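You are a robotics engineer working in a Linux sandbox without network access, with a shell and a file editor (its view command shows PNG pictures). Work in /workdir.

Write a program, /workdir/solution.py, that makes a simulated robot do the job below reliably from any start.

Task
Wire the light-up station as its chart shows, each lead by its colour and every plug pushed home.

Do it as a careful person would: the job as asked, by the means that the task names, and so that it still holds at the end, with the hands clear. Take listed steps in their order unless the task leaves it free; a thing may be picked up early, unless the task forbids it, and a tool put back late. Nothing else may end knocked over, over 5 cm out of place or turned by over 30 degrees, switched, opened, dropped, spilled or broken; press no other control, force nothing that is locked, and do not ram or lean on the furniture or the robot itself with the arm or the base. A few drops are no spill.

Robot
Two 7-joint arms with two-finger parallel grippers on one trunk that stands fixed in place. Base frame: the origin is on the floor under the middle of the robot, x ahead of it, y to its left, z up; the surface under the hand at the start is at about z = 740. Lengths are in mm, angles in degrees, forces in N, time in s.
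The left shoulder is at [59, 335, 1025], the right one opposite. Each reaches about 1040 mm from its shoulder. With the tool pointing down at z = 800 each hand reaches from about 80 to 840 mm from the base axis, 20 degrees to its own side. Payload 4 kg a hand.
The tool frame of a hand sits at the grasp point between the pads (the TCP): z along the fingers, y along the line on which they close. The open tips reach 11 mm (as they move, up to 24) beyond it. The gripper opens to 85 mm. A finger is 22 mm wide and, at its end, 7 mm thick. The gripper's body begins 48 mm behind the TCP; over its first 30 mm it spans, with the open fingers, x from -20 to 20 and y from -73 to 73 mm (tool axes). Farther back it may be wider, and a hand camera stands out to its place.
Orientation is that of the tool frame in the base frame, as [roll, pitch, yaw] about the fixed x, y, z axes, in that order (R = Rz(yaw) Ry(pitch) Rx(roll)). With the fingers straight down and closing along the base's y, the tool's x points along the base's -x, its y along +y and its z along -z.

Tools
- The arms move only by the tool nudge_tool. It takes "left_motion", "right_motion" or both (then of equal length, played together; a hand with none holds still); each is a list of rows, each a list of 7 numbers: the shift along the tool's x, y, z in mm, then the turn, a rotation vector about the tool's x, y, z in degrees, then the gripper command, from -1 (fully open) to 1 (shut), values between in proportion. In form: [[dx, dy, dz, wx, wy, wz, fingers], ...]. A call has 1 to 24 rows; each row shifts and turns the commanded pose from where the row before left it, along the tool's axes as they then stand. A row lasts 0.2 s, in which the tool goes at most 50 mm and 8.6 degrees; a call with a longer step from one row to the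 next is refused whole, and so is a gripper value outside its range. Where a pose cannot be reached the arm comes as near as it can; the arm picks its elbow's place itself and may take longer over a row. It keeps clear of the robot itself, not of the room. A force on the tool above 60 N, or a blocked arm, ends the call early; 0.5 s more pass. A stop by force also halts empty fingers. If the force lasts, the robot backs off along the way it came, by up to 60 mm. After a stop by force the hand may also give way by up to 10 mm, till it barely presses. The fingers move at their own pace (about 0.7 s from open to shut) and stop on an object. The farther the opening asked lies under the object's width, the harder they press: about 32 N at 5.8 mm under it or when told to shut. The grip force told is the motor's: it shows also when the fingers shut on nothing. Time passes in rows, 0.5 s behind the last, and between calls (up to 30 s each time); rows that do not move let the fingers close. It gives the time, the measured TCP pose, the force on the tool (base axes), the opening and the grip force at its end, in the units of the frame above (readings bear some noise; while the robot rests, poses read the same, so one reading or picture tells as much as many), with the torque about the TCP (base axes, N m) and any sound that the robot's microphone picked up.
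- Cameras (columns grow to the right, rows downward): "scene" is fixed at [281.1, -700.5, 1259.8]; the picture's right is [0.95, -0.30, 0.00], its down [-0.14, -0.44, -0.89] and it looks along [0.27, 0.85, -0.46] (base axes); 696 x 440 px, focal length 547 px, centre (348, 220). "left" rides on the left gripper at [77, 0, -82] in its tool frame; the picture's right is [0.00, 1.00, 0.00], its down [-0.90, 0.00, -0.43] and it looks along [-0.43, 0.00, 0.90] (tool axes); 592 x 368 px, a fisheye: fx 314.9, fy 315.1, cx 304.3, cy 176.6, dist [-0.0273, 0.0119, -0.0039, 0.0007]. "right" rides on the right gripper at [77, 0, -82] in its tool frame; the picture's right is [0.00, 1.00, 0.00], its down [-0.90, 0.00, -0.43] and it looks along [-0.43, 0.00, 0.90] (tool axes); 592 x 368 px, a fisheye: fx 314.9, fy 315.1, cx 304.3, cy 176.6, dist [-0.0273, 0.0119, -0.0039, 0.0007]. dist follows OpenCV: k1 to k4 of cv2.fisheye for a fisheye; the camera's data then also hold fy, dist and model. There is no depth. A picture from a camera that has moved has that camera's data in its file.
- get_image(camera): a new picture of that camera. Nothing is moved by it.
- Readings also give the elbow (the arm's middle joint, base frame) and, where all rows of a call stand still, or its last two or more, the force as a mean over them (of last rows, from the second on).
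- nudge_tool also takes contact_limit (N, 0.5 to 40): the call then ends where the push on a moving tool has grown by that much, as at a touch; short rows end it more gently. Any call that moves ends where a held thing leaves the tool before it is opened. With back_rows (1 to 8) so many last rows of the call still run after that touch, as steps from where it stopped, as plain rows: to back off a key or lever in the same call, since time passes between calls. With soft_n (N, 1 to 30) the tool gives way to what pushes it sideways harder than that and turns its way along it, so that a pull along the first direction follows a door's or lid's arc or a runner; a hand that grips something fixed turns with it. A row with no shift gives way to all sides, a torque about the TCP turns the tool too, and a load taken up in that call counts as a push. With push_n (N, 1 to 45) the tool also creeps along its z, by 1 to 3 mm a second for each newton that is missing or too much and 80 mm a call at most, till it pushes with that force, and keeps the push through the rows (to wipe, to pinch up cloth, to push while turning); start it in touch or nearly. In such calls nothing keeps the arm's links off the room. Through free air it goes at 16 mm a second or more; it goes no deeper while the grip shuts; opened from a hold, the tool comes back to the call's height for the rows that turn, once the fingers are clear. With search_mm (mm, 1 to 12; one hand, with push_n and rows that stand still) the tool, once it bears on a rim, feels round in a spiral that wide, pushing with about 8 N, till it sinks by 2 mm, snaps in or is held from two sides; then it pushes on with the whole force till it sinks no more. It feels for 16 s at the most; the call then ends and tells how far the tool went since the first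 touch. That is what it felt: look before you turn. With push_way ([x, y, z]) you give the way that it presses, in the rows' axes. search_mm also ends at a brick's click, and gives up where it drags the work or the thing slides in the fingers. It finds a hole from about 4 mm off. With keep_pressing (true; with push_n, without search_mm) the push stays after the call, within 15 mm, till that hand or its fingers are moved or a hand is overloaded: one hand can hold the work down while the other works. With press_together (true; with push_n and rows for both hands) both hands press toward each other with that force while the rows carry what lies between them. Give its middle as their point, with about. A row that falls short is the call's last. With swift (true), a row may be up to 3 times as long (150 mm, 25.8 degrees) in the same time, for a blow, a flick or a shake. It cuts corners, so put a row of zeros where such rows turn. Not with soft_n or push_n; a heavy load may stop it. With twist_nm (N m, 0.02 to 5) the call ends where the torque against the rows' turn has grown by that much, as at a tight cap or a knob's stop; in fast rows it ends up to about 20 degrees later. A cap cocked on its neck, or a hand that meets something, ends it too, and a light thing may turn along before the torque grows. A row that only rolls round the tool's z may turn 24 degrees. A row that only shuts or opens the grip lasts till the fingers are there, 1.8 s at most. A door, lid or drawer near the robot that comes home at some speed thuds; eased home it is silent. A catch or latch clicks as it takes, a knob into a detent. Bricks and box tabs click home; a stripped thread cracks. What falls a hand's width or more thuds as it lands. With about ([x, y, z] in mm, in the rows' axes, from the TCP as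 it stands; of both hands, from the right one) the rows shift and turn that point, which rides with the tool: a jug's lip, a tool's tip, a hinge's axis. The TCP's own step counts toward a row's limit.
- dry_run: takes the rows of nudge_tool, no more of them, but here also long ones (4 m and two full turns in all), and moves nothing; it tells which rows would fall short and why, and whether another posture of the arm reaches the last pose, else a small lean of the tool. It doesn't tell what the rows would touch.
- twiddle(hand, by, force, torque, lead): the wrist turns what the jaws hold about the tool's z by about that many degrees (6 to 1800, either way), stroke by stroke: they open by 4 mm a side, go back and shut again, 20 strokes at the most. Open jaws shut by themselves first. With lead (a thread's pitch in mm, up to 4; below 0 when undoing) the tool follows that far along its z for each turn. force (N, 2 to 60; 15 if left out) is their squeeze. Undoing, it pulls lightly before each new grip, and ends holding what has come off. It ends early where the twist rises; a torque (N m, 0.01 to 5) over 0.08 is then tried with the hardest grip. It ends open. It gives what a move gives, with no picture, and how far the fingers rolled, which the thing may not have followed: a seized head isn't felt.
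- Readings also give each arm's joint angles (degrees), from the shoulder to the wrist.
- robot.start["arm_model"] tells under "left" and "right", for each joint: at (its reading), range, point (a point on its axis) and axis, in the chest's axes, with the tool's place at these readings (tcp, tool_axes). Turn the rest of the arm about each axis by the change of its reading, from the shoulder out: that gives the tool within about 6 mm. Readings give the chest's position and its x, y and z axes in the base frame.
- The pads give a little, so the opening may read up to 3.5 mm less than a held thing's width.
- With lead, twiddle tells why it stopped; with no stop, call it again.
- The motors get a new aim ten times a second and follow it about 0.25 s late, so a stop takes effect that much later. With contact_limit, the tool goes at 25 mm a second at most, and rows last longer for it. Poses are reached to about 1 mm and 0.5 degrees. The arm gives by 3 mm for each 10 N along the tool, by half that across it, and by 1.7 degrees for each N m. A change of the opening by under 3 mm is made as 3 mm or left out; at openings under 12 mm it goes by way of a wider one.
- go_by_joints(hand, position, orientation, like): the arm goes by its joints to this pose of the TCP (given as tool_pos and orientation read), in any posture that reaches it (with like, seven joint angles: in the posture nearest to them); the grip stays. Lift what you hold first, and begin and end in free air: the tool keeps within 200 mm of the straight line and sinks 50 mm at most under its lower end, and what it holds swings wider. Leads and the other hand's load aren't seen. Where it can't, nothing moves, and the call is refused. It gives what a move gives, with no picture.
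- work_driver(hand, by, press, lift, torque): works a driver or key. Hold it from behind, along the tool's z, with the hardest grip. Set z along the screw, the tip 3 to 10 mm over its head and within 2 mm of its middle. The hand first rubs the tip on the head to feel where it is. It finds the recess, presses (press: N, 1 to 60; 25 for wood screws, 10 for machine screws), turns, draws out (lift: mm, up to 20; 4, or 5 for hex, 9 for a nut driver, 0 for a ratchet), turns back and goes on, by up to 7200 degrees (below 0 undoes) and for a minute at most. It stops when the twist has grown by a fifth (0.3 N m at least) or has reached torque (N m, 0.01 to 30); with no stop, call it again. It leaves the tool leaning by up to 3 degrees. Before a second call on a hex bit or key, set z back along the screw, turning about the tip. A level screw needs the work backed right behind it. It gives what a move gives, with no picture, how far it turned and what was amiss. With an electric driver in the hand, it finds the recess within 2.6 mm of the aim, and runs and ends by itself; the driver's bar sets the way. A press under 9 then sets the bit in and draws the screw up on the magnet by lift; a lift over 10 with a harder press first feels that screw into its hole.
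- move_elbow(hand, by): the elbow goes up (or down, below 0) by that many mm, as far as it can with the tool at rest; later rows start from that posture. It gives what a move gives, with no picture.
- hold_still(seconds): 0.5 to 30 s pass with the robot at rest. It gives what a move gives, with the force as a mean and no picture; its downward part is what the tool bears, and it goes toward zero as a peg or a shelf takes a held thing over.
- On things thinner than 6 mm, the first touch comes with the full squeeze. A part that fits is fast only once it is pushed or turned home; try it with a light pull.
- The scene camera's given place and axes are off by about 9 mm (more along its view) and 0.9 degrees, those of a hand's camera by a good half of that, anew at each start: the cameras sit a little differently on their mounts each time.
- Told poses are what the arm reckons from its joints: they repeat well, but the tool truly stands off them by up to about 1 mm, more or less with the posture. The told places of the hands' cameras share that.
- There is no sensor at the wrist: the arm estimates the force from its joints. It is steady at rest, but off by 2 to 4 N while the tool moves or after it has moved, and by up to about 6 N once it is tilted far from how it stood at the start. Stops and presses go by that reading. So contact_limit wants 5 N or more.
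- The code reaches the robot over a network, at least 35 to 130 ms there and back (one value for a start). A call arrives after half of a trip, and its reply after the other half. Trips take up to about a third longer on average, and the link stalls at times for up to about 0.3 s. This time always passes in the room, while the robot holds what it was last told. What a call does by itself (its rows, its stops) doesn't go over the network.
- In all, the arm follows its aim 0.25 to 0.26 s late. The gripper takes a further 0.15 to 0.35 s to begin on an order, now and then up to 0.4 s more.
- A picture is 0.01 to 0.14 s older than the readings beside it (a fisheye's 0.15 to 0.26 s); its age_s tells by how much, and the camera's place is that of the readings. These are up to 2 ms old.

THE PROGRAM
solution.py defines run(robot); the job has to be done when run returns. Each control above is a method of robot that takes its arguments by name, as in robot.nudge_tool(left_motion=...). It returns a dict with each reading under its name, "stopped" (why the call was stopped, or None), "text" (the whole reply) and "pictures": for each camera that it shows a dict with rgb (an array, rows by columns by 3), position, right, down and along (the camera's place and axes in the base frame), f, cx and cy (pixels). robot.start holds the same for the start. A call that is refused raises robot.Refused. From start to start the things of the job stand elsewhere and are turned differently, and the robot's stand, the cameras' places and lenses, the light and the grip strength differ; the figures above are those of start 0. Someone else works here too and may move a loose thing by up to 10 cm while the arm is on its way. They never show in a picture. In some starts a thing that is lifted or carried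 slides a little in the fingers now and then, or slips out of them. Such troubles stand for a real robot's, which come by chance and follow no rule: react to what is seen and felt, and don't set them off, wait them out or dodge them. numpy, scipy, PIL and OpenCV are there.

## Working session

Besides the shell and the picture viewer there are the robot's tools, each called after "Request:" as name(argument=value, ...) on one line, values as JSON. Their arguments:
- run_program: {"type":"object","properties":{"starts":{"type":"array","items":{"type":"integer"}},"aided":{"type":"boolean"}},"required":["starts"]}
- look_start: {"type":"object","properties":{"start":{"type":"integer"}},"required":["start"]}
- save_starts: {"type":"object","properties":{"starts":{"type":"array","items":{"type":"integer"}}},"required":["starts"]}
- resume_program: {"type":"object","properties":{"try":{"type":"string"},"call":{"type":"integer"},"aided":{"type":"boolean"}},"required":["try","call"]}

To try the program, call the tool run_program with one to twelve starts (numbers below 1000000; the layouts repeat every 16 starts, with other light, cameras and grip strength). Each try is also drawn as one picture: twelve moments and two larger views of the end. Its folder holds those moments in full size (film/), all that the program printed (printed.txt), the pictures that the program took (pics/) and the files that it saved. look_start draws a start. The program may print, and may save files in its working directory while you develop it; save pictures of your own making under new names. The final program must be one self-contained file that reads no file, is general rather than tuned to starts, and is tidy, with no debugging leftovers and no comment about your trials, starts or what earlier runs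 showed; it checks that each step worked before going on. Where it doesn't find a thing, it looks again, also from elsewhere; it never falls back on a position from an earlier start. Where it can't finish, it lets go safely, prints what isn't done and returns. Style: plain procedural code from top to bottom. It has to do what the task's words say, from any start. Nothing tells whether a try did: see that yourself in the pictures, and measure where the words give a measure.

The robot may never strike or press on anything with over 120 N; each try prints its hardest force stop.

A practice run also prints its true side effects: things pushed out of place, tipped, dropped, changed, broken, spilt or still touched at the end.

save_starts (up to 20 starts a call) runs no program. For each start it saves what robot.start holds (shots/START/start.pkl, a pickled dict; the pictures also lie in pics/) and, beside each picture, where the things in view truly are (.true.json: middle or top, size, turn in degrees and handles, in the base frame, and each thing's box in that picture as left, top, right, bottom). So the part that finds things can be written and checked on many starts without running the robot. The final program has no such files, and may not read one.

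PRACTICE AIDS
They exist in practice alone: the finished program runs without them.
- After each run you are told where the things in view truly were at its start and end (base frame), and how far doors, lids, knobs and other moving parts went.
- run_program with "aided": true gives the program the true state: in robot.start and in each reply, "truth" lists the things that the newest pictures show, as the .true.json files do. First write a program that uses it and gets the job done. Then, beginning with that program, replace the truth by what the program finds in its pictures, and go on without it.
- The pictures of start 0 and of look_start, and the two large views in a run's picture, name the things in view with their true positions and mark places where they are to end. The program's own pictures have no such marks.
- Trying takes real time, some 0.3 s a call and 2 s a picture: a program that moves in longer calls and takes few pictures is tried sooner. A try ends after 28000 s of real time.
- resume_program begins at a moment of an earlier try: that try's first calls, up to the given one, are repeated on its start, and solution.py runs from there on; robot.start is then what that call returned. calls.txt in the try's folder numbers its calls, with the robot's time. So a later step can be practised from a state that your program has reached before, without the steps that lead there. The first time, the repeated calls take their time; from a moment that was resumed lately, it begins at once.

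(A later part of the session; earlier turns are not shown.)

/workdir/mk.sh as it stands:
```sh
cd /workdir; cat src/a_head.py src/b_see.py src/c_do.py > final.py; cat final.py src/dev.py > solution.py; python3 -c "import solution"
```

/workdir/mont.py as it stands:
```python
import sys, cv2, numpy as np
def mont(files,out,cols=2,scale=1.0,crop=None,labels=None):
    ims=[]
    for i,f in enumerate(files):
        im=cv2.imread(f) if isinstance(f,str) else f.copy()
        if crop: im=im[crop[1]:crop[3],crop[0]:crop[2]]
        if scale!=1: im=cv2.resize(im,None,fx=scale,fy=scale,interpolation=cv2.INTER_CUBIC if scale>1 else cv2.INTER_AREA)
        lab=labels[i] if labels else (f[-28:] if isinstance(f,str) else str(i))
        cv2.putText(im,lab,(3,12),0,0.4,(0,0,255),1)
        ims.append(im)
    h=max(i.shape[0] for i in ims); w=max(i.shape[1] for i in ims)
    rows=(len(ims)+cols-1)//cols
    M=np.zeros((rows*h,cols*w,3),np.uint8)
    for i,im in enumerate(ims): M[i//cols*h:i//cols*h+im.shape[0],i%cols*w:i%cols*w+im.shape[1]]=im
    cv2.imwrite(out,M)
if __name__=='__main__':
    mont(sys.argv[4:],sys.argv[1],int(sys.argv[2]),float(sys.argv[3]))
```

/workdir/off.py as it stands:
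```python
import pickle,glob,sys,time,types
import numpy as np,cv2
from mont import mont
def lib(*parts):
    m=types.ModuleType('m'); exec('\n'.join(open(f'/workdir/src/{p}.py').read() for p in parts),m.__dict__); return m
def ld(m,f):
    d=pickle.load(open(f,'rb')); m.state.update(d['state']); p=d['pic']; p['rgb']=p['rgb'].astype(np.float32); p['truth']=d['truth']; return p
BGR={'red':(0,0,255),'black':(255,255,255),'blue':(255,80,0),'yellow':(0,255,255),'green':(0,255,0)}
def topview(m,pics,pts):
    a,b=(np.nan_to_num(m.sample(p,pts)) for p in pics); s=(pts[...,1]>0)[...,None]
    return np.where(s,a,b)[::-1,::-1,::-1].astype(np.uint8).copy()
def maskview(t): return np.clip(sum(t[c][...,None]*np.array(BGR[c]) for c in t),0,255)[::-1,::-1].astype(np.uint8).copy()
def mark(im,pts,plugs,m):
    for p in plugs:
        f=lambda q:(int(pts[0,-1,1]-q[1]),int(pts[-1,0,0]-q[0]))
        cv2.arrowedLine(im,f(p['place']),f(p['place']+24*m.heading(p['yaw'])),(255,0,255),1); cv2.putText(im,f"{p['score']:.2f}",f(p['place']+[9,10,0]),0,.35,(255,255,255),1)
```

Request:
run_program(starts=[2,15,0,4,8,10,12,13])

```text
start 2: the program ran to its end; ended at 533 s after 361 calls; force stops 0; side effects: none; picture: runs/027_start2/film.png
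truly, at the start (base frame, mm): red lead middle [619.0, 96.0, 742.0]; red plug middle [606.0, 297.0, 746.0], turned 3.0 degrees; red plug middle [630.0, -105.0, 746.0], turned -177.0 degrees; blue lead middle [562.0, 81.0, 742.0]; blue plug middle [566.0, 282.0, 745.0], turned -1.0 degrees; blue plug middle [557.0, -120.0, 745.0], turned 179.0 degrees; black lead middle [505.0, 134.0, 742.0]; black plug middle [499.0, 335.0, 746.0], turned 2.0 degrees; black plug middle [510.0, -67.0, 746.0], turned -178.0 degrees; yellow lead middle [459.0, 105.0, 742.0]; yellow plug middle [458.0, 308.0, 746.0], turned 0.0 degrees; yellow plug middle [459.0, -98.0, 746.0], turned -180.0 degrees; green lead middle [415.0, 125.0, 742.0]; green plug middle [417.0, 328.0, 745.0], turned -1.0 degrees; green plug middle [411.0, -79.0, 745.0], turned 179.0 degrees; brass guide plate middle [500.0, -345.0, 744.0], turned -86.0 degrees
truly, at the end (base frame, mm): red lead middle [541.0, 219.0, 759.0]; red plug middle [646.0, 275.0, 776.0], turned -90.0 degrees; red plug middle [646.0, 166.0, 776.0], turned -90.0 degrees; blue lead middle [540.0, 4.0, 758.0]; blue plug middle [646.0, 34.0, 776.0], turned -90.0 degrees; blue plug middle [646.0, -30.0, 776.0], turned -90.0 degrees; black lead middle [540.0, 264.0, 759.0]; black plug middle [646.0, 317.0, 776.0], turned -90.0 degrees; black plug middle [646.0, 210.0, 776.0], turned -91.0 degrees; yellow lead middle [543.0, 2.0, 760.0]; yellow plug middle [648.0, 78.0, 776.0], turned -90.0 degrees; yellow plug middle [648.0, -72.0, 776.0], turned -90.0 degrees; green lead middle [567.0, -18.0, 768.0]; green plug middle [648.0, 122.0, 776.0], turned -90.0 degrees; green plug middle [648.0, -156.0, 776.0], turned -90.0 degrees; brass guide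 plate middle [500.0, -345.0, 744.0], turned -86.0 degrees
All five leads are plugged in.

start 15: the program ran to its end; ended at 647 s after 439 calls; force stops 0; side effects: none; picture: runs/027_start15/film.png
truly, at the start (base frame, mm): red lead middle [622.0, -64.0, 742.0]; red plug middle [636.0, 137.0, 746.0], turned -4.0 degrees; red plug middle [607.0, -265.0, 746.0], turned 176.0 degrees; blue lead middle [532.0, -56.0, 744.0]; blue plug middle [515.0, 144.0, 745.0], turned 3.0 degrees; blue plug middle [540.0, -257.0, 745.0], turned 178.0 degrees; black lead middle [550.0, -51.0, 742.0]; black plug middle [595.0, 145.0, 746.0], turned -15.0 degrees; black plug middle [495.0, -244.0, 746.0], turned 170.0 degrees; yellow lead middle [465.0, -132.0, 742.0]; yellow plug middle [460.0, 71.0, 746.0], turned 1.0 degrees; yellow plug middle [468.0, -335.0, 746.0], turned -179.0 degrees; green lead middle [429.0, -138.0, 742.0]; green plug middle [430.0, 65.0, 745.0], turned 0.0 degrees; green plug middle [427.0, -342.0, 745.0], turned 180.0 degrees
truly, at the end (base frame, mm): red lead middle [541.0, 18.0, 757.0]; red plug middle [646.0, 75.0, 776.0], turned -90.0 degrees; red plug middle [646.0, -34.0, 776.0], turned -90.0 degrees; blue lead middle [540.0, -194.0, 758.0]; blue plug middle [646.0, -166.0, 776.0], turned -90.0 degrees; blue plug middle [646.0, -230.0, 776.0], turned -90.0 degrees; black lead middle [540.0, 64.0, 759.0]; black plug middle [646.0, 117.0, 776.0], turned -90.0 degrees; black plug middle [646.0, 10.0, 776.0], turned -90.0 degrees; yellow lead middle [543.0, -197.0, 760.0]; yellow plug middle [648.0, -122.0, 776.0], turned -90.0 degrees; yellow plug middle [648.0, -272.0, 776.0], turned -90.0 degrees; green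 lead middle [567.0, -217.0, 768.0]; green plug middle [648.0, -78.0, 776.0], turned -90.0 degrees; green plug middle [648.0, -356.0, 776.0], turned -90.0 degrees; brass guide plate middle [500.0, -545.0, 744.0], turned -86.0 degrees
All five leads are plugged in.

start 0: the program ran to its end; ended at 447 s after 313 calls; force stops 0; side effects: none; picture: runs/027_start0/film.png
truly, at the start (base frame, mm): red lead middle [613.0, -26.0, 742.0]; red plug middle [619.0, 176.0, 746.0], turned -2.0 degrees; red plug middle [607.0, -227.0, 746.0], turned 178.0 degrees; blue lead middle [532.0, -34.0, 744.0]; blue plug middle [537.0, 166.0, 746.0], turned -4.0 degrees; blue plug middle [527.0, -235.0, 745.0], turned 176.0 degrees; black lead middle [541.0, 62.0, 742.0]; black plug middle [598.0, 252.0, 746.0], turned -13.0 degrees; black plug middle [505.0, -134.0, 746.0], turned 179.0 degrees; yellow lead middle [466.0, 35.0, 742.0]; yellow plug middle [462.0, 238.0, 746.0], turned 1.0 degrees; yellow plug middle [469.0, -168.0, 746.0], turned -179.0 degrees; green lead middle [419.0, 46.0, 742.0]; green plug middle [401.0, 249.0, 745.0], turned 5.0 degrees; green plug middle [435.0, -157.0, 745.0], turned -175.0 degrees; brass guide plate middle [500.0, -445.0, 744.0], turned -86.0 degrees
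truly, at the end (base frame, mm): red lead middle [541.0, 120.0, 759.0]; red plug middle [646.0, 175.0, 776.0], turned -90.0 degrees; red plug middle [646.0, 66.0, 777.0], turned -90.0 degrees; blue lead middle [540.0, -96.0, 757.0]; blue plug middle [646.0, -66.0, 776.0], turned -90.0 degrees; blue plug middle [646.0, -130.0, 776.0], turned -89.0 degrees; black lead middle [540.0, 161.0, 760.0]; black plug middle [646.0, 217.0, 776.0], turned -90.0 degrees; black plug middle [646.0, 110.0, 776.0], turned -90.0 degrees; yellow lead middle [543.0, -98.0, 760.0]; yellow plug middle [648.0, -22.0, 776.0], turned -90.0 degrees; yellow plug middle [648.0, -172.0, 776.0], turned -90.0 degrees; green lead middle [567.0, -118.0, 767.0]; green plug middle [648.0, 22.0, 776.0], turned -90.0 degrees; green plug middle [648.0, -256.0, 776.0], turned -90.0 degrees; brass guide plate middle [500.0, -445.0, 744.0], turned -86.0 degrees
All five leads are plugged in.

start 4: the program ran to its end; ended at 526 s after 361 calls; force stops 0; side effects: none; picture: runs/027_start4/film.png
truly, at the start (base frame, mm): red lead middle [580.0, 59.0, 742.0]; red plug middle [551.0, 258.0, 746.0], turned 8.0 degrees; red plug middle [605.0, -140.0, 746.0], turned -175.0 degrees; blue lead middle [566.0, -8.0, 743.0]; blue plug middle [580.0, 191.0, 746.0], turned -12.0 degrees; blue plug middle [575.0, -209.0, 745.0], turned -179.0 degrees; black lead middle [498.0, -55.0, 742.0]; black plug middle [487.0, 146.0, 746.0], turned 3.0 degrees; black plug middle [508.0, -256.0, 746.0], turned -177.0 degrees; yellow lead middle [464.0, 53.0, 742.0]; yellow plug middle [460.0, 256.0, 746.0], turned 1.0 degrees; yellow plug middle [467.0, -150.0, 746.0], turned -179.0 degrees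; green lead middle [405.0, 27.0, 742.0]; green plug middle [401.0, 231.0, 745.0], turned 1.0 degrees; green plug middle [408.0, -176.0, 745.0], turned -179.0 degrees; brass guide plate middle [500.0, -445.0, 744.0], turned -86.0 degrees
truly, at the end (base frame, mm): red lead middle [541.0, 120.0, 758.0]; red plug middle [646.0, 175.0, 776.0], turned -90.0 degrees; red plug middle [646.0, 66.0, 776.0], turned -90.0 degrees; blue lead middle [540.0, -95.0, 759.0]; blue plug middle [646.0, -66.0, 776.0], turned -90.0 degrees; blue plug middle [646.0, -130.0, 776.0], turned -89.0 degrees; black lead middle [540.0, 164.0, 759.0]; black plug middle [646.0, 217.0, 776.0], turned -90.0 degrees; black plug middle [646.0, 110.0, 776.0], turned -90.0 degrees; yellow lead middle [543.0, -99.0, 761.0]; yellow plug middle [648.0, -22.0, 776.0], turned -90.0 degrees; yellow plug middle [648.0, -172.0, 776.0], turned -90.0 degrees; green lead middle [567.0, -118.0, 768.0]; green plug middle [648.0, 22.0, 776.0], turned -90.0 degrees; green plug middle [648.0, -256.0, 776.0], turned -90.0 degrees; brass guide plate middle [500.0, -445.0, 744.0], turned -86.0 degrees
All five leads are plugged in.

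start 8: the program ran to its end; ended at 513 s after 345 calls; force stops 0; side effects: none; picture: runs/027_start8/film.png
truly, at the start (base frame, mm): red lead middle [607.0, 56.0, 743.0]; red plug middle [636.0, 256.0, 746.0], turned -8.0 degrees; red plug middle [570.0, -142.0, 748.0], turned 169.0 degrees; blue lead middle [576.0, -39.0, 742.0]; blue plug middle [567.0, 161.0, 745.0], turned 2.0 degrees; blue plug middle [584.0, -240.0, 745.0], turned -178.0 degrees; black lead middle [491.0, 41.0, 742.0]; black plug middle [475.0, 242.0, 746.0], turned 4.0 degrees; black plug middle [504.0, -160.0, 746.0], turned -176.0 degrees; yellow lead middle [470.0, -28.0, 742.0]; yellow plug middle [461.0, 175.0, 746.0], turned 2.0 degrees; yellow plug middle [476.0, -231.0, 746.0], turned -178.0 degrees; green lead middle [423.0, -36.0, 742.0]; green plug middle [413.0, 167.0, 745.0], turned 2.0 degrees; green plug middle [431.0, -239.0, 745.0], turned -178.0 degrees; brass guide plate middle [500.0, -445.0, 744.0], turned -86.0 degrees
truly, at the end (base frame, mm): red lead middle [541.0, 120.0, 758.0]; red plug middle [646.0, 175.0, 776.0], turned -90.0 degrees; red plug middle [646.0, 66.0, 777.0], turned -90.0 degrees; blue lead middle [540.0, -98.0, 758.0]; blue plug middle [646.0, -66.0, 776.0], turned -90.0 degrees; blue plug middle [646.0, -130.0, 776.0], turned -89.0 degrees; black lead middle [540.0, 164.0, 759.0]; black plug middle [646.0, 217.0, 776.0], turned -90.0 degrees; black plug middle [646.0, 110.0, 776.0], turned -90.0 degrees; yellow lead middle [543.0, -99.0, 760.0]; yellow plug middle [648.0, -22.0, 776.0], turned -90.0 degrees; yellow plug middle [648.0, -172.0, 776.0], turned -90.0 degrees; green lead middle [567.0, -117.0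, 768.0]; green plug middle [648.0, 22.0, 776.0], turned -90.0 degrees; green plug middle [649.0, -256.0, 776.0], turned -90.0 degrees; brass guide plate middle [500.0, -445.0, 744.0], turned -86.0 degrees
All five leads are plugged in.

start 10: the program ran to its end; ended at 484 s after 342 calls; force stops 0; side effects: none; picture: runs/027_start10/film.png
truly, at the start (base frame, mm): red lead middle [669.0, -22.0, 742.0]; red plug middle [681.0, 179.0, 746.0], turned -4.0 degrees; red plug middle [655.0, -223.0, 746.0], turned 176.0 degrees; blue lead middle [599.0, -95.0, 742.0]; blue plug middle [607.0, 106.0, 745.0], turned -2.0 degrees; blue plug middle [590.0, -295.0, 745.0], turned 178.0 degrees; black lead middle [563.0, -31.0, 742.0]; black plug middle [561.0, 170.0, 746.0], turned 0.0 degrees; black plug middle [562.0, -233.0, 746.0], turned -180.0 degrees; yellow lead middle [518.0, -62.0, 742.0]; yellow plug middle [517.0, 141.0, 746.0], turned 0.0 degrees; yellow plug middle [517.0, -265.0, 746.0], turned -180.0 degrees; green lead middle [478.0, -10.0, 742.0]; green plug middle [484.0, 193.0, 745.0], turned -2.0 degrees; green plug middle [470.0, -214.0, 745.0], turned 178.0 degrees; brass guide plate middle [550.0, -495.0, 744.0], turned -86.0 degrees
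truly, at the end (base frame, mm): red lead middle [590.0, 70.0, 759.0]; red plug middle [696.0, 125.0, 777.0], turned -90.0 degrees; red plug middle [696.0, 16.0, 776.0], turned -90.0 degrees; blue lead middle [598.0, -131.0, 759.0]; blue plug middle [696.0, -179.0, 776.0], turned -90.0 degrees; blue plug middle [695.0, -116.0, 777.0], turned -89.0 degrees; black lead middle [590.0, 114.0, 760.0]; black plug middle [696.0, 167.0, 776.0], turned -90.0 degrees; black plug middle [696.0, 60.0, 776.0], turned -90.0 degrees; yellow lead middle [593.0, -148.0, 760.0]; yellow plug middle [698.0, -72.0, 776.0], turned -90.0 degrees; yellow plug middle [698.0, -222.0, 776.0], turned -90.0 degrees; green lead middle [617.0, -167.0, 768.0]; green plug middle [698.0, -28.0, 776.0], turned -90.0 degrees; green plug middle [698.0, -306.0, 776.0], turned -90.0 degrees; brass guide plate middle [550.0, -495.0, 744.0], turned -86.0 degrees
All five leads are plugged in.

start 12: the program ran to its end; ended at 594 s after 414 calls; force stops 0; side effects: none; picture: runs/027_start12/film.png
truly, at the start (base frame, mm): red lead middle [635.0, -16.0, 742.0]; red plug middle [637.0, 185.0, 746.0], turned -1.0 degrees; red plug middle [632.0, -217.0, 746.0], turned 179.0 degrees; blue lead middle [537.0, 44.0, 742.0]; blue plug middle [525.0, 245.0, 745.0], turned 3.0 degrees; blue plug middle [547.0, -157.0, 745.0], turned -177.0 degrees; black lead middle [620.0, 52.0, 742.0]; black plug middle [628.0, 253.0, 746.0], turned -3.0 degrees; black plug middle [610.0, -149.0, 746.0], turned 178.0 degrees; yellow lead middle [456.0, 23.0, 742.0]; yellow plug middle [454.0, 226.0, 746.0], turned 0.0 degrees; yellow plug middle [456.0, -180.0, 746.0], turned -180.0 degrees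; green lead middle [489.0, -46.0, 742.0]; green plug middle [486.0, 158.0, 745.0], turned 1.0 degrees; green plug middle [491.0, -249.0, 745.0], turned -179.0 degrees; brass guide plate middle [500.0, -445.0, 744.0], turned -86.0 degrees
truly, at the end (base frame, mm): red lead middle [540.0, 119.0, 758.0]; red plug middle [646.0, 175.0, 776.0], turned -90.0 degrees; red plug middle [646.0, 66.0, 777.0], turned -90.0 degrees; blue lead middle [540.0, -97.0, 758.0]; blue plug middle [646.0, -66.0, 776.0], turned -91.0 degrees; blue plug middle [646.0, -130.0, 776.0], turned -90.0 degrees; black lead middle [540.0, 162.0, 759.0]; black plug middle [646.0, 217.0, 776.0], turned -90.0 degrees; black plug middle [646.0, 110.0, 776.0], turned -90.0 degrees; yellow lead middle [543.0, -97.0, 760.0]; yellow plug middle [648.0, -22.0, 776.0], turned -90.0 degrees; yellow plug middle [648.0, -172.0, 776.0], turned -90.0 degrees; green lead middle [567.0, -117.0, 768.0]; green plug middle [648.0, 22.0, 776.0], turned -90.0 degrees; green plug middle [649.0, -256.0, 776.0], turned -90.0 degrees; brass guide plate middle [500.0, -445.0, 744.0], turned -86.0 degrees
All five leads are plugged in.

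start 13: the program ran to its end; ended at 449 s after 315 calls; force stops 0; side effects: none; picture: runs/027_start13/film.png
truly, at the start (base frame, mm): red lead middle [620.0, 8.0, 742.0]; red plug middle [617.0, 210.0, 746.0], turned 1.0 degrees; red plug middle [622.0, -193.0, 746.0], turned -179.0 degrees; blue lead middle [549.0, -36.0, 742.0]; blue plug middle [549.0, 165.0, 745.0], turned 0.0 degrees; blue plug middle [547.0, -237.0, 745.0], turned 180.0 degrees; black lead middle [505.0, 54.0, 742.0]; black plug middle [501.0, 255.0, 746.0], turned 1.0 degrees; black plug middle [507.0, -148.0, 746.0], turned -179.0 degrees; yellow lead middle [469.0, -11.0, 742.0]; yellow plug middle [466.0, 192.0, 746.0], turned 1.0 degrees; yellow plug middle [471.0, -214.0, 746.0], turned -179.0 degrees; green lead middle [420.0, 3.0, 742.0]; green plug middle [406.0, 206.0, 745.0], turned 4.0 degrees; green plug middle [432.0, -201.0, 745.0], turned -176.0 degrees
truly, at the end (base frame, mm): red lead middle [540.0, 120.0, 757.0]; red plug middle [646.0, 175.0, 776.0], turned -90.0 degrees; red plug middle [646.0, 66.0, 775.0], turned -90.0 degrees; blue lead middle [540.0, -96.0, 758.0]; blue plug middle [646.0, -66.0, 776.0], turned -90.0 degrees; blue plug middle [646.0, -130.0, 776.0], turned -89.0 degrees; black lead middle [540.0, 164.0, 757.0]; black plug middle [646.0, 217.0, 775.0], turned -90.0 degrees; black plug middle [646.0, 110.0, 775.0], turned -90.0 degrees; yellow lead middle [543.0, -98.0, 760.0]; yellow plug middle [648.0, -22.0, 776.0], turned -90.0 degrees; yellow plug middle [648.0, -172.0, 776.0], turned -90.0 degrees; green lead middle [567.0, -117.0, 767.0]; green plug middle [648.0, 22.0, 776.0], turned -90.0 degrees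; green plug middle [648.0, -256.0, 776.0], turned -90.0 degrees; brass guide plate middle [500.0, -445.0, 744.0], turned -86.0 degrees
All five leads are plugged in.
```

```bash
cd /workdir; python3 br.py 'runs/027*'; grep -h "hardest" runs/027*/*.txt | head
```

```text
027_start0 [659.8 0.2 739.9 0.1] [660. -0.7 740. -0.2] s0:10 blue>black shift(black [-154 -134] -92 0) [-155 -160 6] s1:10 blue>black BLUE + + s2:8 RED + ! DROP r red jig LAMP [-123   20  102] <THUD 190 carry> PLUG-FAIL put_back s3:7 RED + s4:6 BLACK ! DROP l black supply 3V [-115  217  109] <THUD 264 carry> PLUG-FAIL put_back + s5:5 BLACK + s6:4 YELLOW + + s7:2 GREEN + + s8:0
027_start10 [709.6 -49.6 739.9 0.1] [709.7 -48.7 739.7 0.2] s0:10 rake(red [-27 228] 84 0) s1:10 BLUE ! DROP r blue generator VIDEO [-102 -131  101] <THUD 109 carry> PLUG-FAIL put_back ! DROP l blue jig VIDEO [-55 -66  65] PLUG-FAIL put_back s2:10 red>blue RED ! DROP l red supply LED [-106  175  103] <THUD 159 carry> PLUG-FAIL put_back + s3:9 RED + s4:8 BLUE + s5:7 BLUE TAKE-FAIL s6:7 BLUE + s7:6 YELLOW + + s8:4 BLACK + + s9:2 GREEN + + s10:0
027_start12 [659. -0.8 739.4 -0.1] [658.9 0.6 739.9 0.1] s0:10 rake(red [ -26 -218] -88 0) s1:10 rake(red [-21 184] 84 0) s2:10 shift(green [-173 155] 88 0) [-170 235 5] ! DROP l green None [-171  232   46] s3:10 RED + ! DROP r red jig LAMP [-133    4  104] <THUD 179 carry> PLUG-FAIL put_back J s4:9 RED + s5:8 BLACK + + s6:6 BLUE ! DROP l blue jig VIDEO [-197  237   80] put_back put_back s7:6 blue>yellow shift(yellow [-203 -178] -88 0) [-205 -210 6] s8:6 blue>yellow shift(blue [-249 -156] -88 0) [-265 -255 5] s9:6 blue>yellow shift(blue [-264 -256] -88 0) [-265 -265 5] s10:6 blue>yellow BLUE + + s11:4 YELLOW + + s12:2 GREEN + + s13:0
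027_start13 [659.9 0.4 740.1 0.1] [660.3 0.1 739.9 -0.1] s0:10 shift(black [-151 -148] -88 0) [-170 -165 6] s1:10 BLUE + ! DROP l blue jig VIDEO [-65 -65  75] PLUG-FAIL put_back s2:9 BLUE + s3:8 RED + + s4:6 YELLOW + ! DROP l yellow jig DATA [-106   -6   97] <THUD 287 carry> PLUG-FAIL put_back s5:5 YELLOW + s6:4 BLACK + + s7:2 GREEN + + s8:0
027_start15 J [659.8 -99.8 739.9 0.] J [660.1 -98.4 740.4 -0.] s0:10 blue>black rake(red [-23 237] 84 0) s1:10 blue>black shift(red [ -52 -164] -92 0) [ -50 -205 6] s2:10 blue>black shift(black [-165 -144] -100 0) [-170 -155 6] s3:10 blue>black shift(red [ -48 -206] -88 0) [ -50 -215 6] ! DROP r red None [ -52 -212   46] s4:10 blue>black RED ! DROP l red supply LED [-120  175  113] PLUG-FAIL put_back + s5:9 blue>black shift(black [-169 -155] -100 0) [-170 -160 6] s6:9 blue>black RED TAKE-FAIL s7:9 blue>black shift(black [-169 -160] -96 0) [-170 -170 6] s8:9 blue>black RED + s9:8 blue>black BLUE ! DROP l blue jig VIDEO [-214  176  106] <THUD 379 carry> + PLUG-FAIL put_back s10:7 shift(green [-233 -241] -88 0) [-235 -255 5] s11:7 BLUE + s12:6 YELLOW + + s13:4 BLACK + + s14:2 GREEN + + s15:0
027_start2 J J [659.4 99.8 740. -0.1] [659.8 99.4 739.9 -0.] s0:10 rake(red [ -29 -204] -84 0) s1:10 BLUE + + s2:8 RED ! DROP l red supply LED [-162  195   80] put_back put_back ! DROP r red jig LAMP [-250 -193   85] s3:8 red>yellow RED + X13 X13 PLUG-FAIL put_back s4:7 RED + s5:6 BLACK + + s6:4 YELLOW + + s7:2 GREEN + + s8:0
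027_start4 [659.4 -0.3 739.8 -0.] [658.5 0.8 739.9 0.2] s0:10 blue>red shift(black [-172 145] 92 0) [-180 180 6] ! DROP l black None [-173  144   39] s1:10 blue>red shift(black [-172 145] 92 0) [-180 180 6] s2:10 blue>red shift(red [ -54 -139] -84 0) [ -50 -170 6] s3:10 blue>red BLUE ! DROP r blue generator VIDEO [ -87 -206   51] put_back put_back ! DROP l blue jig VIDEO [-87 185  75] s4:10 blue>red shift(blue [ -88 -205] -88 0) [ -85 -225 5] s5:10 blue>red BLUE + + s6:8 RED + + s7:6 BLACK + + s8:4 YELLOW + + s9:2 GREEN + + s10:0
027_start8 [659.5 0.3 739.7 0.] [659.2 -0.3 740.3 -0.] s0:10 red>blue rake(red [-22 256] 80 0) s1:10 red>blue shift(blue [-93 160] 92 0) [-105 210 5] s2:10 red>blue shift(yellow [-198 171] 92 0) [-205 175 6] s3:10 red>blue RED + + s4:8 BLUE ! DROP r blue generator VIDEO [ -94 -130   97] <THUD 234 carry> PLUG-FAIL put_back + s5:7 BLUE + s6:6 BLACK + ! DROP r black jig LOGIC [-127   58  104] PLUG-FAIL put_back s7:5 BLACK + s8:4 YELLOW + + s9:2 GREEN + + s10:0
```

View /workdir/runs/027_start15/film.png

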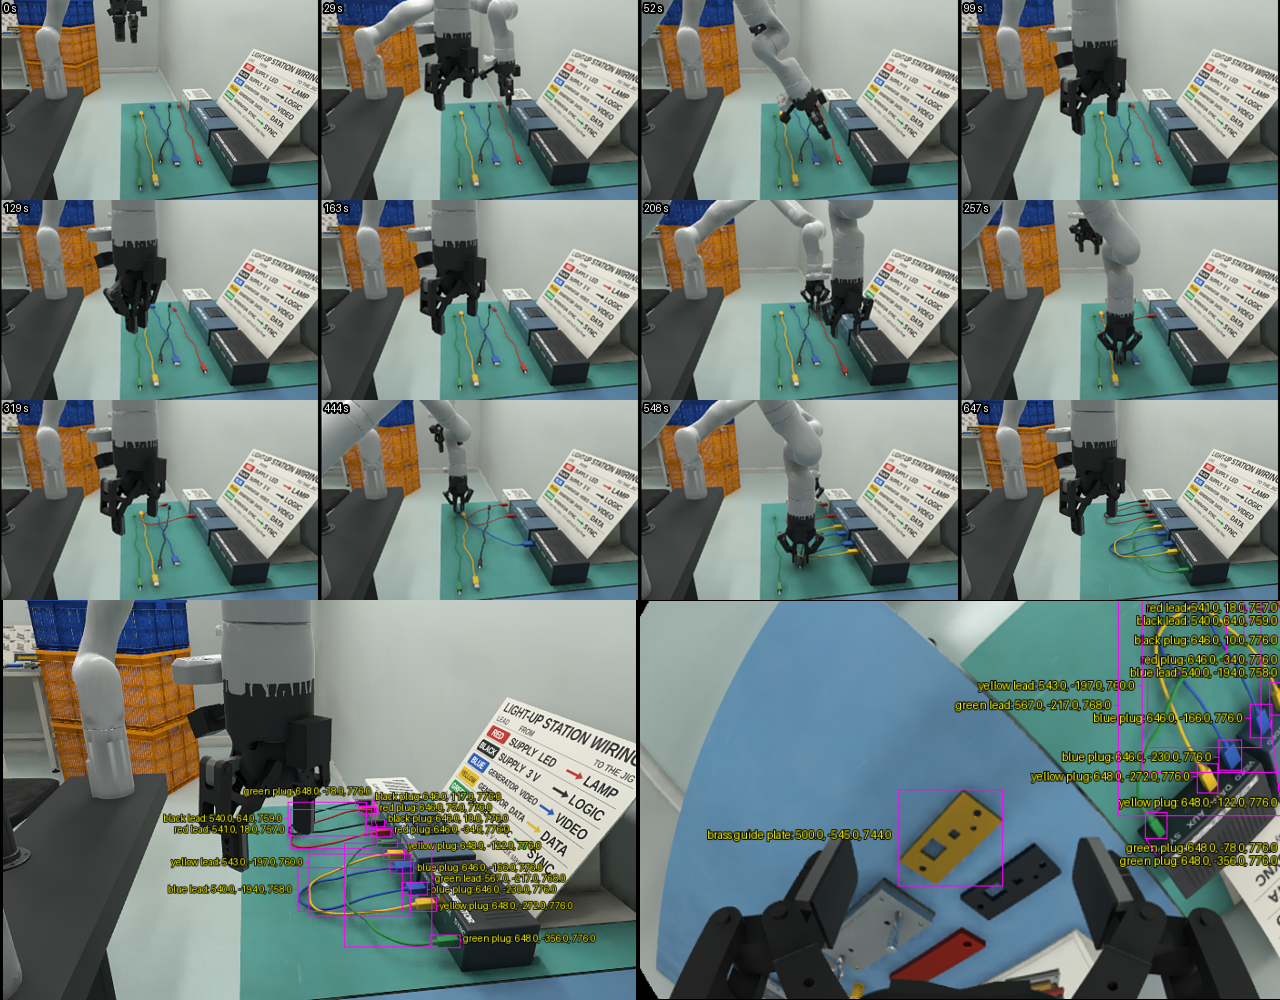

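```bash
cd /workdir; n=$(grep -n "^> press" runs/027_start2/log.txt | sed -n 4p | cut -d: -f1); sed -n "$((n-42)),$((n+22))p" runs/027_start2/log.txt | sed -E 's/ J\[[^]]*\]//g; s/stopped in row [0-9]+ \(\w+ hand\): the force on the tool changed.*/STOP/; s/ +/ /g' | cut -c1-190; grep -n "^< survey" runs/027_start2/log.txt | sed -n 4,5p | cut -c1-400
```

```text
> choose_order
< choose_order [red black yellow green]
> wire red
> take (red [-173. 183.] 76.0 0.95)
 216 take l [-173.7 181. 138.5] [76.3 0. 0. ] F[ 1.5 0.3 -0.7] o50.4 
 pic 29 take left
 218 take l [-174. 182.1 78.4] [80.1 0. 0.1] F[-0.1 -0.6 0.2] o20.4 
 221 take l [-174. 182.2 29.3] [80.1 0. 0. ] F[ 2.7 -0.6 2.2] o20.0 
 222 take l [-174.1 182.2 29.3] [80.1 0. 0.1] F[ 1.6 -0.3 0.7] o12.0 
< take <l red supply LED [80. 0. -0.]>
> take (red [-256. -211.] -104.0 0.95)
 226 take r [-244.5 -164.5 134.3] [-104.1 20. -0.1] F[ 0.3 -1.2 -0.4] o50.4 
 pic 30 take right
 229 take r [-256.5 -205.1 80.4] [-104. 20.1 -0.1] F[-0.2 -0.7 1.4] o20.4 
 232 take r [-256.1 -205.8 30.5] [-104. 20.1 -0.1] F[-0.6 -2.9 0.8] o20.4 
 233 take r [-256.2 -205.8 30.4] [-104. 20.1 -0.1] F[-0.6 -2.9 0.9] o12.0 
< take <r red jig LAMP [-104. 20. 0.]>
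 234 carry l [-178.7 182.2 74.2] [80.1 0. 0. ] F[ 0.1 -0.5 -0.4] o12.0 r [-261.2 -205.2 76.1] [-104.1 20.1 -0.1] F[-0.6 -1.8 -0.1] o12.0 
 236 carry l [-250.2 182.8 84.7] [80.1 0. -0.1] F[ 2.2 0.5 -0.3] o12.0 r [-249.6 -206.1 85.3] [-104.1 20.1 -0.1] F[-1.5 -2.7 -0.7] o12.0 
 238 carry l [-130. 175.3 119.4] [20.4 -0.1 0.1] F[ 1.3 -2.3 -1. ] o12.0 r [-190.7 -95.4 119.5] [-60. 20. -0.2] F[-0.2 -0.6 -0.9] o12.0 
> plug_in <l red supply LED [80. 0. -0.]>
 239 carry l [-91.5 175. 92.9] [-0. 0.1 -0.1] F[ 0.5 -0.4 -0.4] o12.0 
 240 carry l [-41.1 174.8 58.9] [-0. 0. -0.1] F[ 0.6 1.7 -0.6] o12.0 
> probe
 241 probe l [-32.4 173.9 58.8] [-0. 0. -0.1] F[-0.1 0.3 -1.4] o12.0 
 244 probe l [-14.8 174.9 59.5] [-0. -0.9 0.1] F[-15.9 2.9 5.8] o12.0 heard: snap
< probe 12.24175334140591
> press
 245 press l [-14.6 174.9 59.6] [-0. -1.5 0.2] F[-24. 3.9 8.8] o12.0 
 246 ease_off l [-15. 174.9 59.2] [-0. -0.3 0.1] F[-3.3 2.1 -0.8] o12.0 
< press True
< plug_in True
 247 let_go l [-15. 174.9 59.2] [-0. -0.3 0.1] F[ 1. 0.9 -2. ] o20.8 
 248 rise l [-12.6 174.6 130.4] [-0.5 0.1 0. ] F[ 1.1 -0.7 -0.9] o20.8 
 251 park l [-239.9 329.1 239.7] [45.3 0. -0.1] F[ 1.7 0.1 -2. ] o20.8 
> plug_in <r red jig LAMP [-104. 20. 0.]>
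 253 carry r [-100.4 66.7 95.5] [ 0.1 20.1 -0.2] F[ 1.7 -2.2 -0.7] o12.0 
 254 carry r [-48.6 66.4 61. ] [-0.1 20. 0.2] F[ 0.4 -1.7 0.2] o12.0 
> probe
 255 probe r [-41.2 65.6 60.6] [-0.1 20. 0.1] F[-1.3 -1.1 0.7] o12.0 
 258 probe r [-26.6 68.8 59.8] [ 0.2 19. -0.1] F[-13.7 -5.3 5.2] o12.0 
< probe 8.625080128815956
> press
 259 press r [-26.2 69.9 59.4] [ 0.2 18.6 -0.3] F[-19.8 -7.6 5.8] o12.0 
 260 press r [-26.3 69.4 59.1] [ 0.6 18.5 2.7] F[-16.3 -3. 2. ] o12.0 
 261 press r [-26.3 70.8 59.4] [ 0.8 18.5 -3.2] F[-17.9 -3.1 0.5] o12.0 
 262 press r [-27.6 69.8 57.6] [ 1. 21.7 0.1] F[-16.1 -2.3 1.9] o12.0 
 263 press r [-25.3 70. 60.7] [ 0.7 15.7 0. ] F[-19. -0.9 1.8] o12.0 
 263 press r [-26.3 69. 59.4] [ 2.7 18.3 0.2] F[-17.5 -1. -0.7] o12.0 
 264 press r [-26.2 70.6 59.2] [-1.1 18.5 0.3] F[-18.2 -0.2 -0.3] o12.0 
 266 press r [-25.9 70. 59.7] [ 1.1 17.4 -0.5] F[-35.5 -7.9 6.3] o12.0 
 267 press r [-25.8 68.8 59.6] [ 0.9 17.4 2.7] F[-31.7 -3.7 2.8] o12.0 
 268 press r [-26. 70.9 59.7] [ 1.4 17.5 -3.2] F[-31.9 -3.5 3. ] o12.0 
 268 press r [-26.8 69.7 58.3] [ 1.2 20.4 -0.3] F[-28.9 -1.1 2.1] o12.0 
 269 press r [-24.9 70. 60.8] [ 1.2 14.6 0.1] F[-30.7 -1.1 0.9] o12.0 
 270 press r [-25.9 68.9 59.6] [ 3.5 17.5 -0.2] F[-29.9 -2.5 1.6] o12.0 
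 271 press r [-26. 70.6 59.6] [-0.5 17.5 0. ] F[-28.8 -1.8 0. ] o12.0 
 272 ease_off r [-26.6 70.6 58.6] [ 0.3 19.5 -0.2] F[-4.1 -3.4 -0.4] o12.0 
< press False
> probe
 272 probe r [-39.7 70.2 59.6] [ 0.3 20.3 0.2] F[ 2.3 -0.2 -1.3] o12.0 
 273 probe r [-40.2 65.8 62.8] [ 0.2 20.2 0.2] F[ 1.4 0.1 -3. ] o12.0 
 276 probe r [-26.7 66.7 62.1] [ 0.4 19.5 -0.4] F[-2. -2.7 -2.7] o12.0 STOP
< probe 8.52601845799349
> press
168:< survey [[(red [-173.  183.] 76.0 0.95) (red [-256. -211.] -104.0 0.95) (black [-161.  235.] 92.0 0.95) (black [-149. -167.] -88.0 0.94) (yellow [-202.  205.] 88.0 0.96) (yellow [-200. -196.] -88.0 0.95) (green [-243.  225.] 88.0 0.96) (green [-249. -152.] -92.0 0.50)] [[red yellow]]]
267:< survey [[(red [-84.  67.] 0.0 0.95) (black [-161.  235.] 88.0 0.94) (black [-149. -167.] -88.0 0.93) (yellow [-203.  205.] 88.0 0.96) (yellow [-200. -195.] -88.0 0.95) (green [-243.  225.] 88.0 0.96) (green [-248. -176.] -88.0 0.95)] []]
```

```bash
cd /workdir; n=$(grep -n "^> press" runs/027_start2/log.txt | sed -n 5p | cut -d: -f1); sed -n "$((n)),$((n+56))p" runs/027_start2/log.txt | sed -E 's/ J\[[^]]*\]//g; s/stopped in row [0-9]+ \(\w+ hand\): the force on the tool changed.*/STOP/; s/ +/ /g' | cut -c1-130; cat > t7.py <<'EOF'
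from off import *
m=lib('a_head','b_see')
V=[]
for f in sys.argv[1:]:
    p=ld(m,glob.glob(f)[0]); V.append(p['rgb'].astype(np.uint8))
mont(V,'v/a.png',2,1.0)
EOF
python3 t7.py 'runs/027_start2/p030*' 'runs/027_start2/p033*'
```

```text
> press
 278 press r [-26.6 67.7 62.1] [-0.1 18.9 -0.2] F[-25.1 -9.8 1.9] o12.0 
 279 press r [-26.6 67.3 61.7] [ 0.1 18.9 3. ] F[-19.6 -5.2 -0.3] o12.0 
 280 press r [-26.6 69.3 61.6] [ 0.2 19.1 -2.7] F[-23.1 -5. 1.7] o12.0 
 281 press r [-27.6 68.2 59.7] [ 0.4 22.2 0.4] F[-19.7 -1.9 0.9] o12.0 
 282 press r [-25.6 68.2 63. ] [ 0.4 16. 0.5] F[-19.1 -1.2 0.3] o12.0 
 282 press r [-26.7 66.8 61.5] [ 2.6 19.1 0.5] F[-19.8 -1.4 0.8] o12.0 
 283 press r [-26.4 69.2 61.5] [-1.7 19.1 0.4] F[-19.2 0.9 0. ] o12.0 
 285 press r [-26.2 68.4 61.9] [ 0.3 18. 0. ] F[-36.6 -6.7 6.2] o12.0 
 286 press r [-26.2 67.2 61.8] [ 0.4 18.1 3. ] F[-33.9 -4.6 4.4] o12.0 
 286 press r [-26.1 69.1 61.9] [ 0.7 17.8 -2.6] F[-32.6 -3.3 3.7] o12.0 
 287 press r [-27.4 67.7 60.7] [ 1. 21.1 0.5] F[-31.5 -1. 1.8] o12.0 
 288 press r [-24.9 68.2 63.1] [ 0.8 14.8 0.1] F[-33.6 -0.1 -0.3] o12.0 
 289 press r [-26.1 67.2 62.2] [ 2.8 17.9 0. ] F[-31.7 0.6 -0.3] o12.0 
 290 press r [-25.9 69.2 61.9] [-1.1 18. -0.1] F[-32.1 -0.2 1.9] o12.0 
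 290 ease_off r [-27. 68.6 60.6] [-0.2 20.3 0.4] F[-5.3 -1.5 1.4] o12.0 
< press False
< plug_in False
> put_back <r red jig LAMP [-104. 20. 0.]>
 291 carry r [-43.6 68.9 62.7] [-0.3 20.8 0.6] F[ 1. -1.5 1. ] o12.0 
 292 carry r [-90.1 69.2 80.2] [-0.2 20.6 0.3] F[ 1.2 -0.5 -1.3] o12.0 
 293 carry r [-89.7 70.4 79.6] [-0.2 20.5 0.3] F[ 0.9 -1.6 -0.7] o12.0 
 294 carry r [-89.1 70. 49.1] [-0.1 20.6 0.4] F[ 1.1 -1.7 -0.8] o12.0 
 296 lay_down r [-89.3 70.4 31.7] [-0.2 20.1 0.4] F[-0.1 -0.9 -0.7] o12.0 
 297 let_go r [-89. 70.2 31.9] [-0.2 20.1 0.4] F[-0.1 -0.6 -0.8] o20.8 
 298 rise r [-89.2 69.7 130.1] [-0.1 20. 0.3] F[-0.2 -1.5 -2.1] o20.8 
 301 park r [-241.1 -329.4 240.3] [-45.1 0.1 0.3] F[-0.5 -1.3 0.3] o20.8 
< put_back None
< wire None
> survey -200 150 275
 304 survey l [-199.6 149.4 274.6] [-0. 0. -0.2] F[ 0.6 0. -1.8] o84.8 r [-200.5 -150.9 274.4] [-0.1 0. -0.2] F[ 0.1 -1.2 1. ] o84
 pic 31 survey left
 pic 32 survey right
 309 park l [-239.2 329.1 240.9] [45. 0. 0.] F[ 1.8 0.5 -2.6] o84.8 r [-240.4 -329.6 239.6] [-45. 0. 0.2] F[0.6 1.2 0. ] o84.8 
< survey [[(red [-84. 67.] 0.0 0.95) (black [-161. 235.] 88.0 0.94) (black [-149. -167.] -88.0 0.93) (yellow [-203. 205.] 88.0 0.9
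> choose_order
< choose_order [red black yellow green]
> wire red
> take (red [-84. 67.] 0.0 0.95)
 312 take l [-86.7 69. 139.4] [-0.1 0. 0.2] F[ 1.2 -0.1 -1.2] o50.0 
 pic 33 take left
 314 take l [-88. 68. 77.7] [-0. -0.1 0.2] F[ 1.6 0.3 -0.2] o20.0 
 318 take l [-87.5 67.4 29.1] [ 0.2 -0.1 -0.1] F[ 0. -0.1 -1. ] o20.0 
 320 take l [-87.9 67.9 29.1] [ 0.2 0.1 -0.2] F[ 1.4 -1.3 0.6] o12.0 
< take <l red jig LAMP [ 0. 0. -0.]>
 322 carry l [-93.2 68.1 73.1] [ 0.3 -0.1 -0.1] F[ 0.9 -0.3 -1.4] o12.0 
 323 carry l [-130.4 66.6 119.6] [20.2 -0.2 0. ] F[ 2.1 0.9 -2.9] o12.0 
> plug_in <l red jig LAMP [ 0. 0. -0.]>
 324 carry l [-91.7 65.3 93.2] [ 0.3 0.1 -0.1] F[ 0.6 0.2 -1.3] o12.0 
 325 carry l [-40.6 65.7 58.7] [-0.1 -0.1 -0.1] F[ 2.6 0.2 -0.3] o12.0 
> probe
 326 probe l [-32.9 66.3 58.6] [-0.1 0. -0.1] F[ 2.1 0.1 -1.1] o12.0 
 329 probe l [-15.7 66.1 59.2] [-0. -0.4 0. ] F[ 0.2 -0.3 0.8] o12.0 STOP
< probe 11.259984351368084
> press
 331 press l [-15.5 65.9 59.2] [-0. -0.8 0.5] F[-24.2 2.9 10. ] o12.0 
 332 ease_off l [-15.8 66. 58.9] [-0. 0.2 0.3] F[-5.9 0.8 2.1] o12.0 
```

View /workdir/v/a.png

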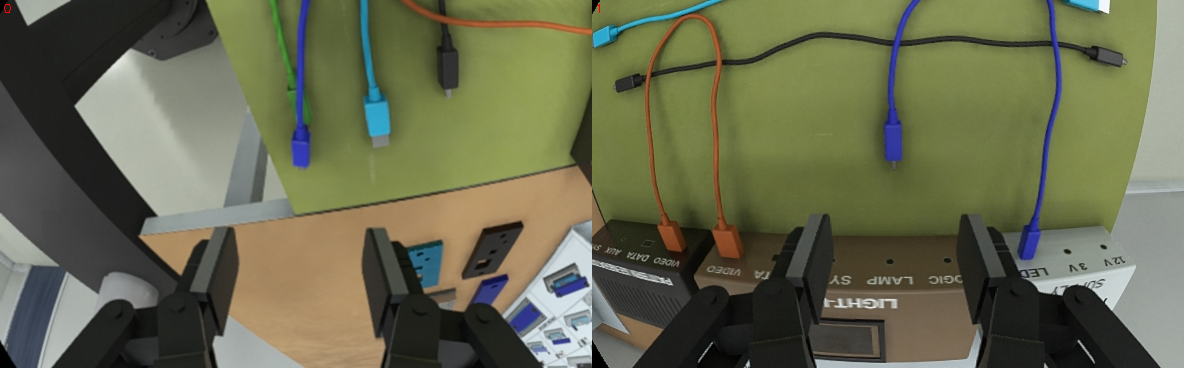

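```bash
cd /workdir; sh mk.sh; cat src/x_misc.py >> solution.py; python3 -c "import solution"
```

```text
(no output)
```

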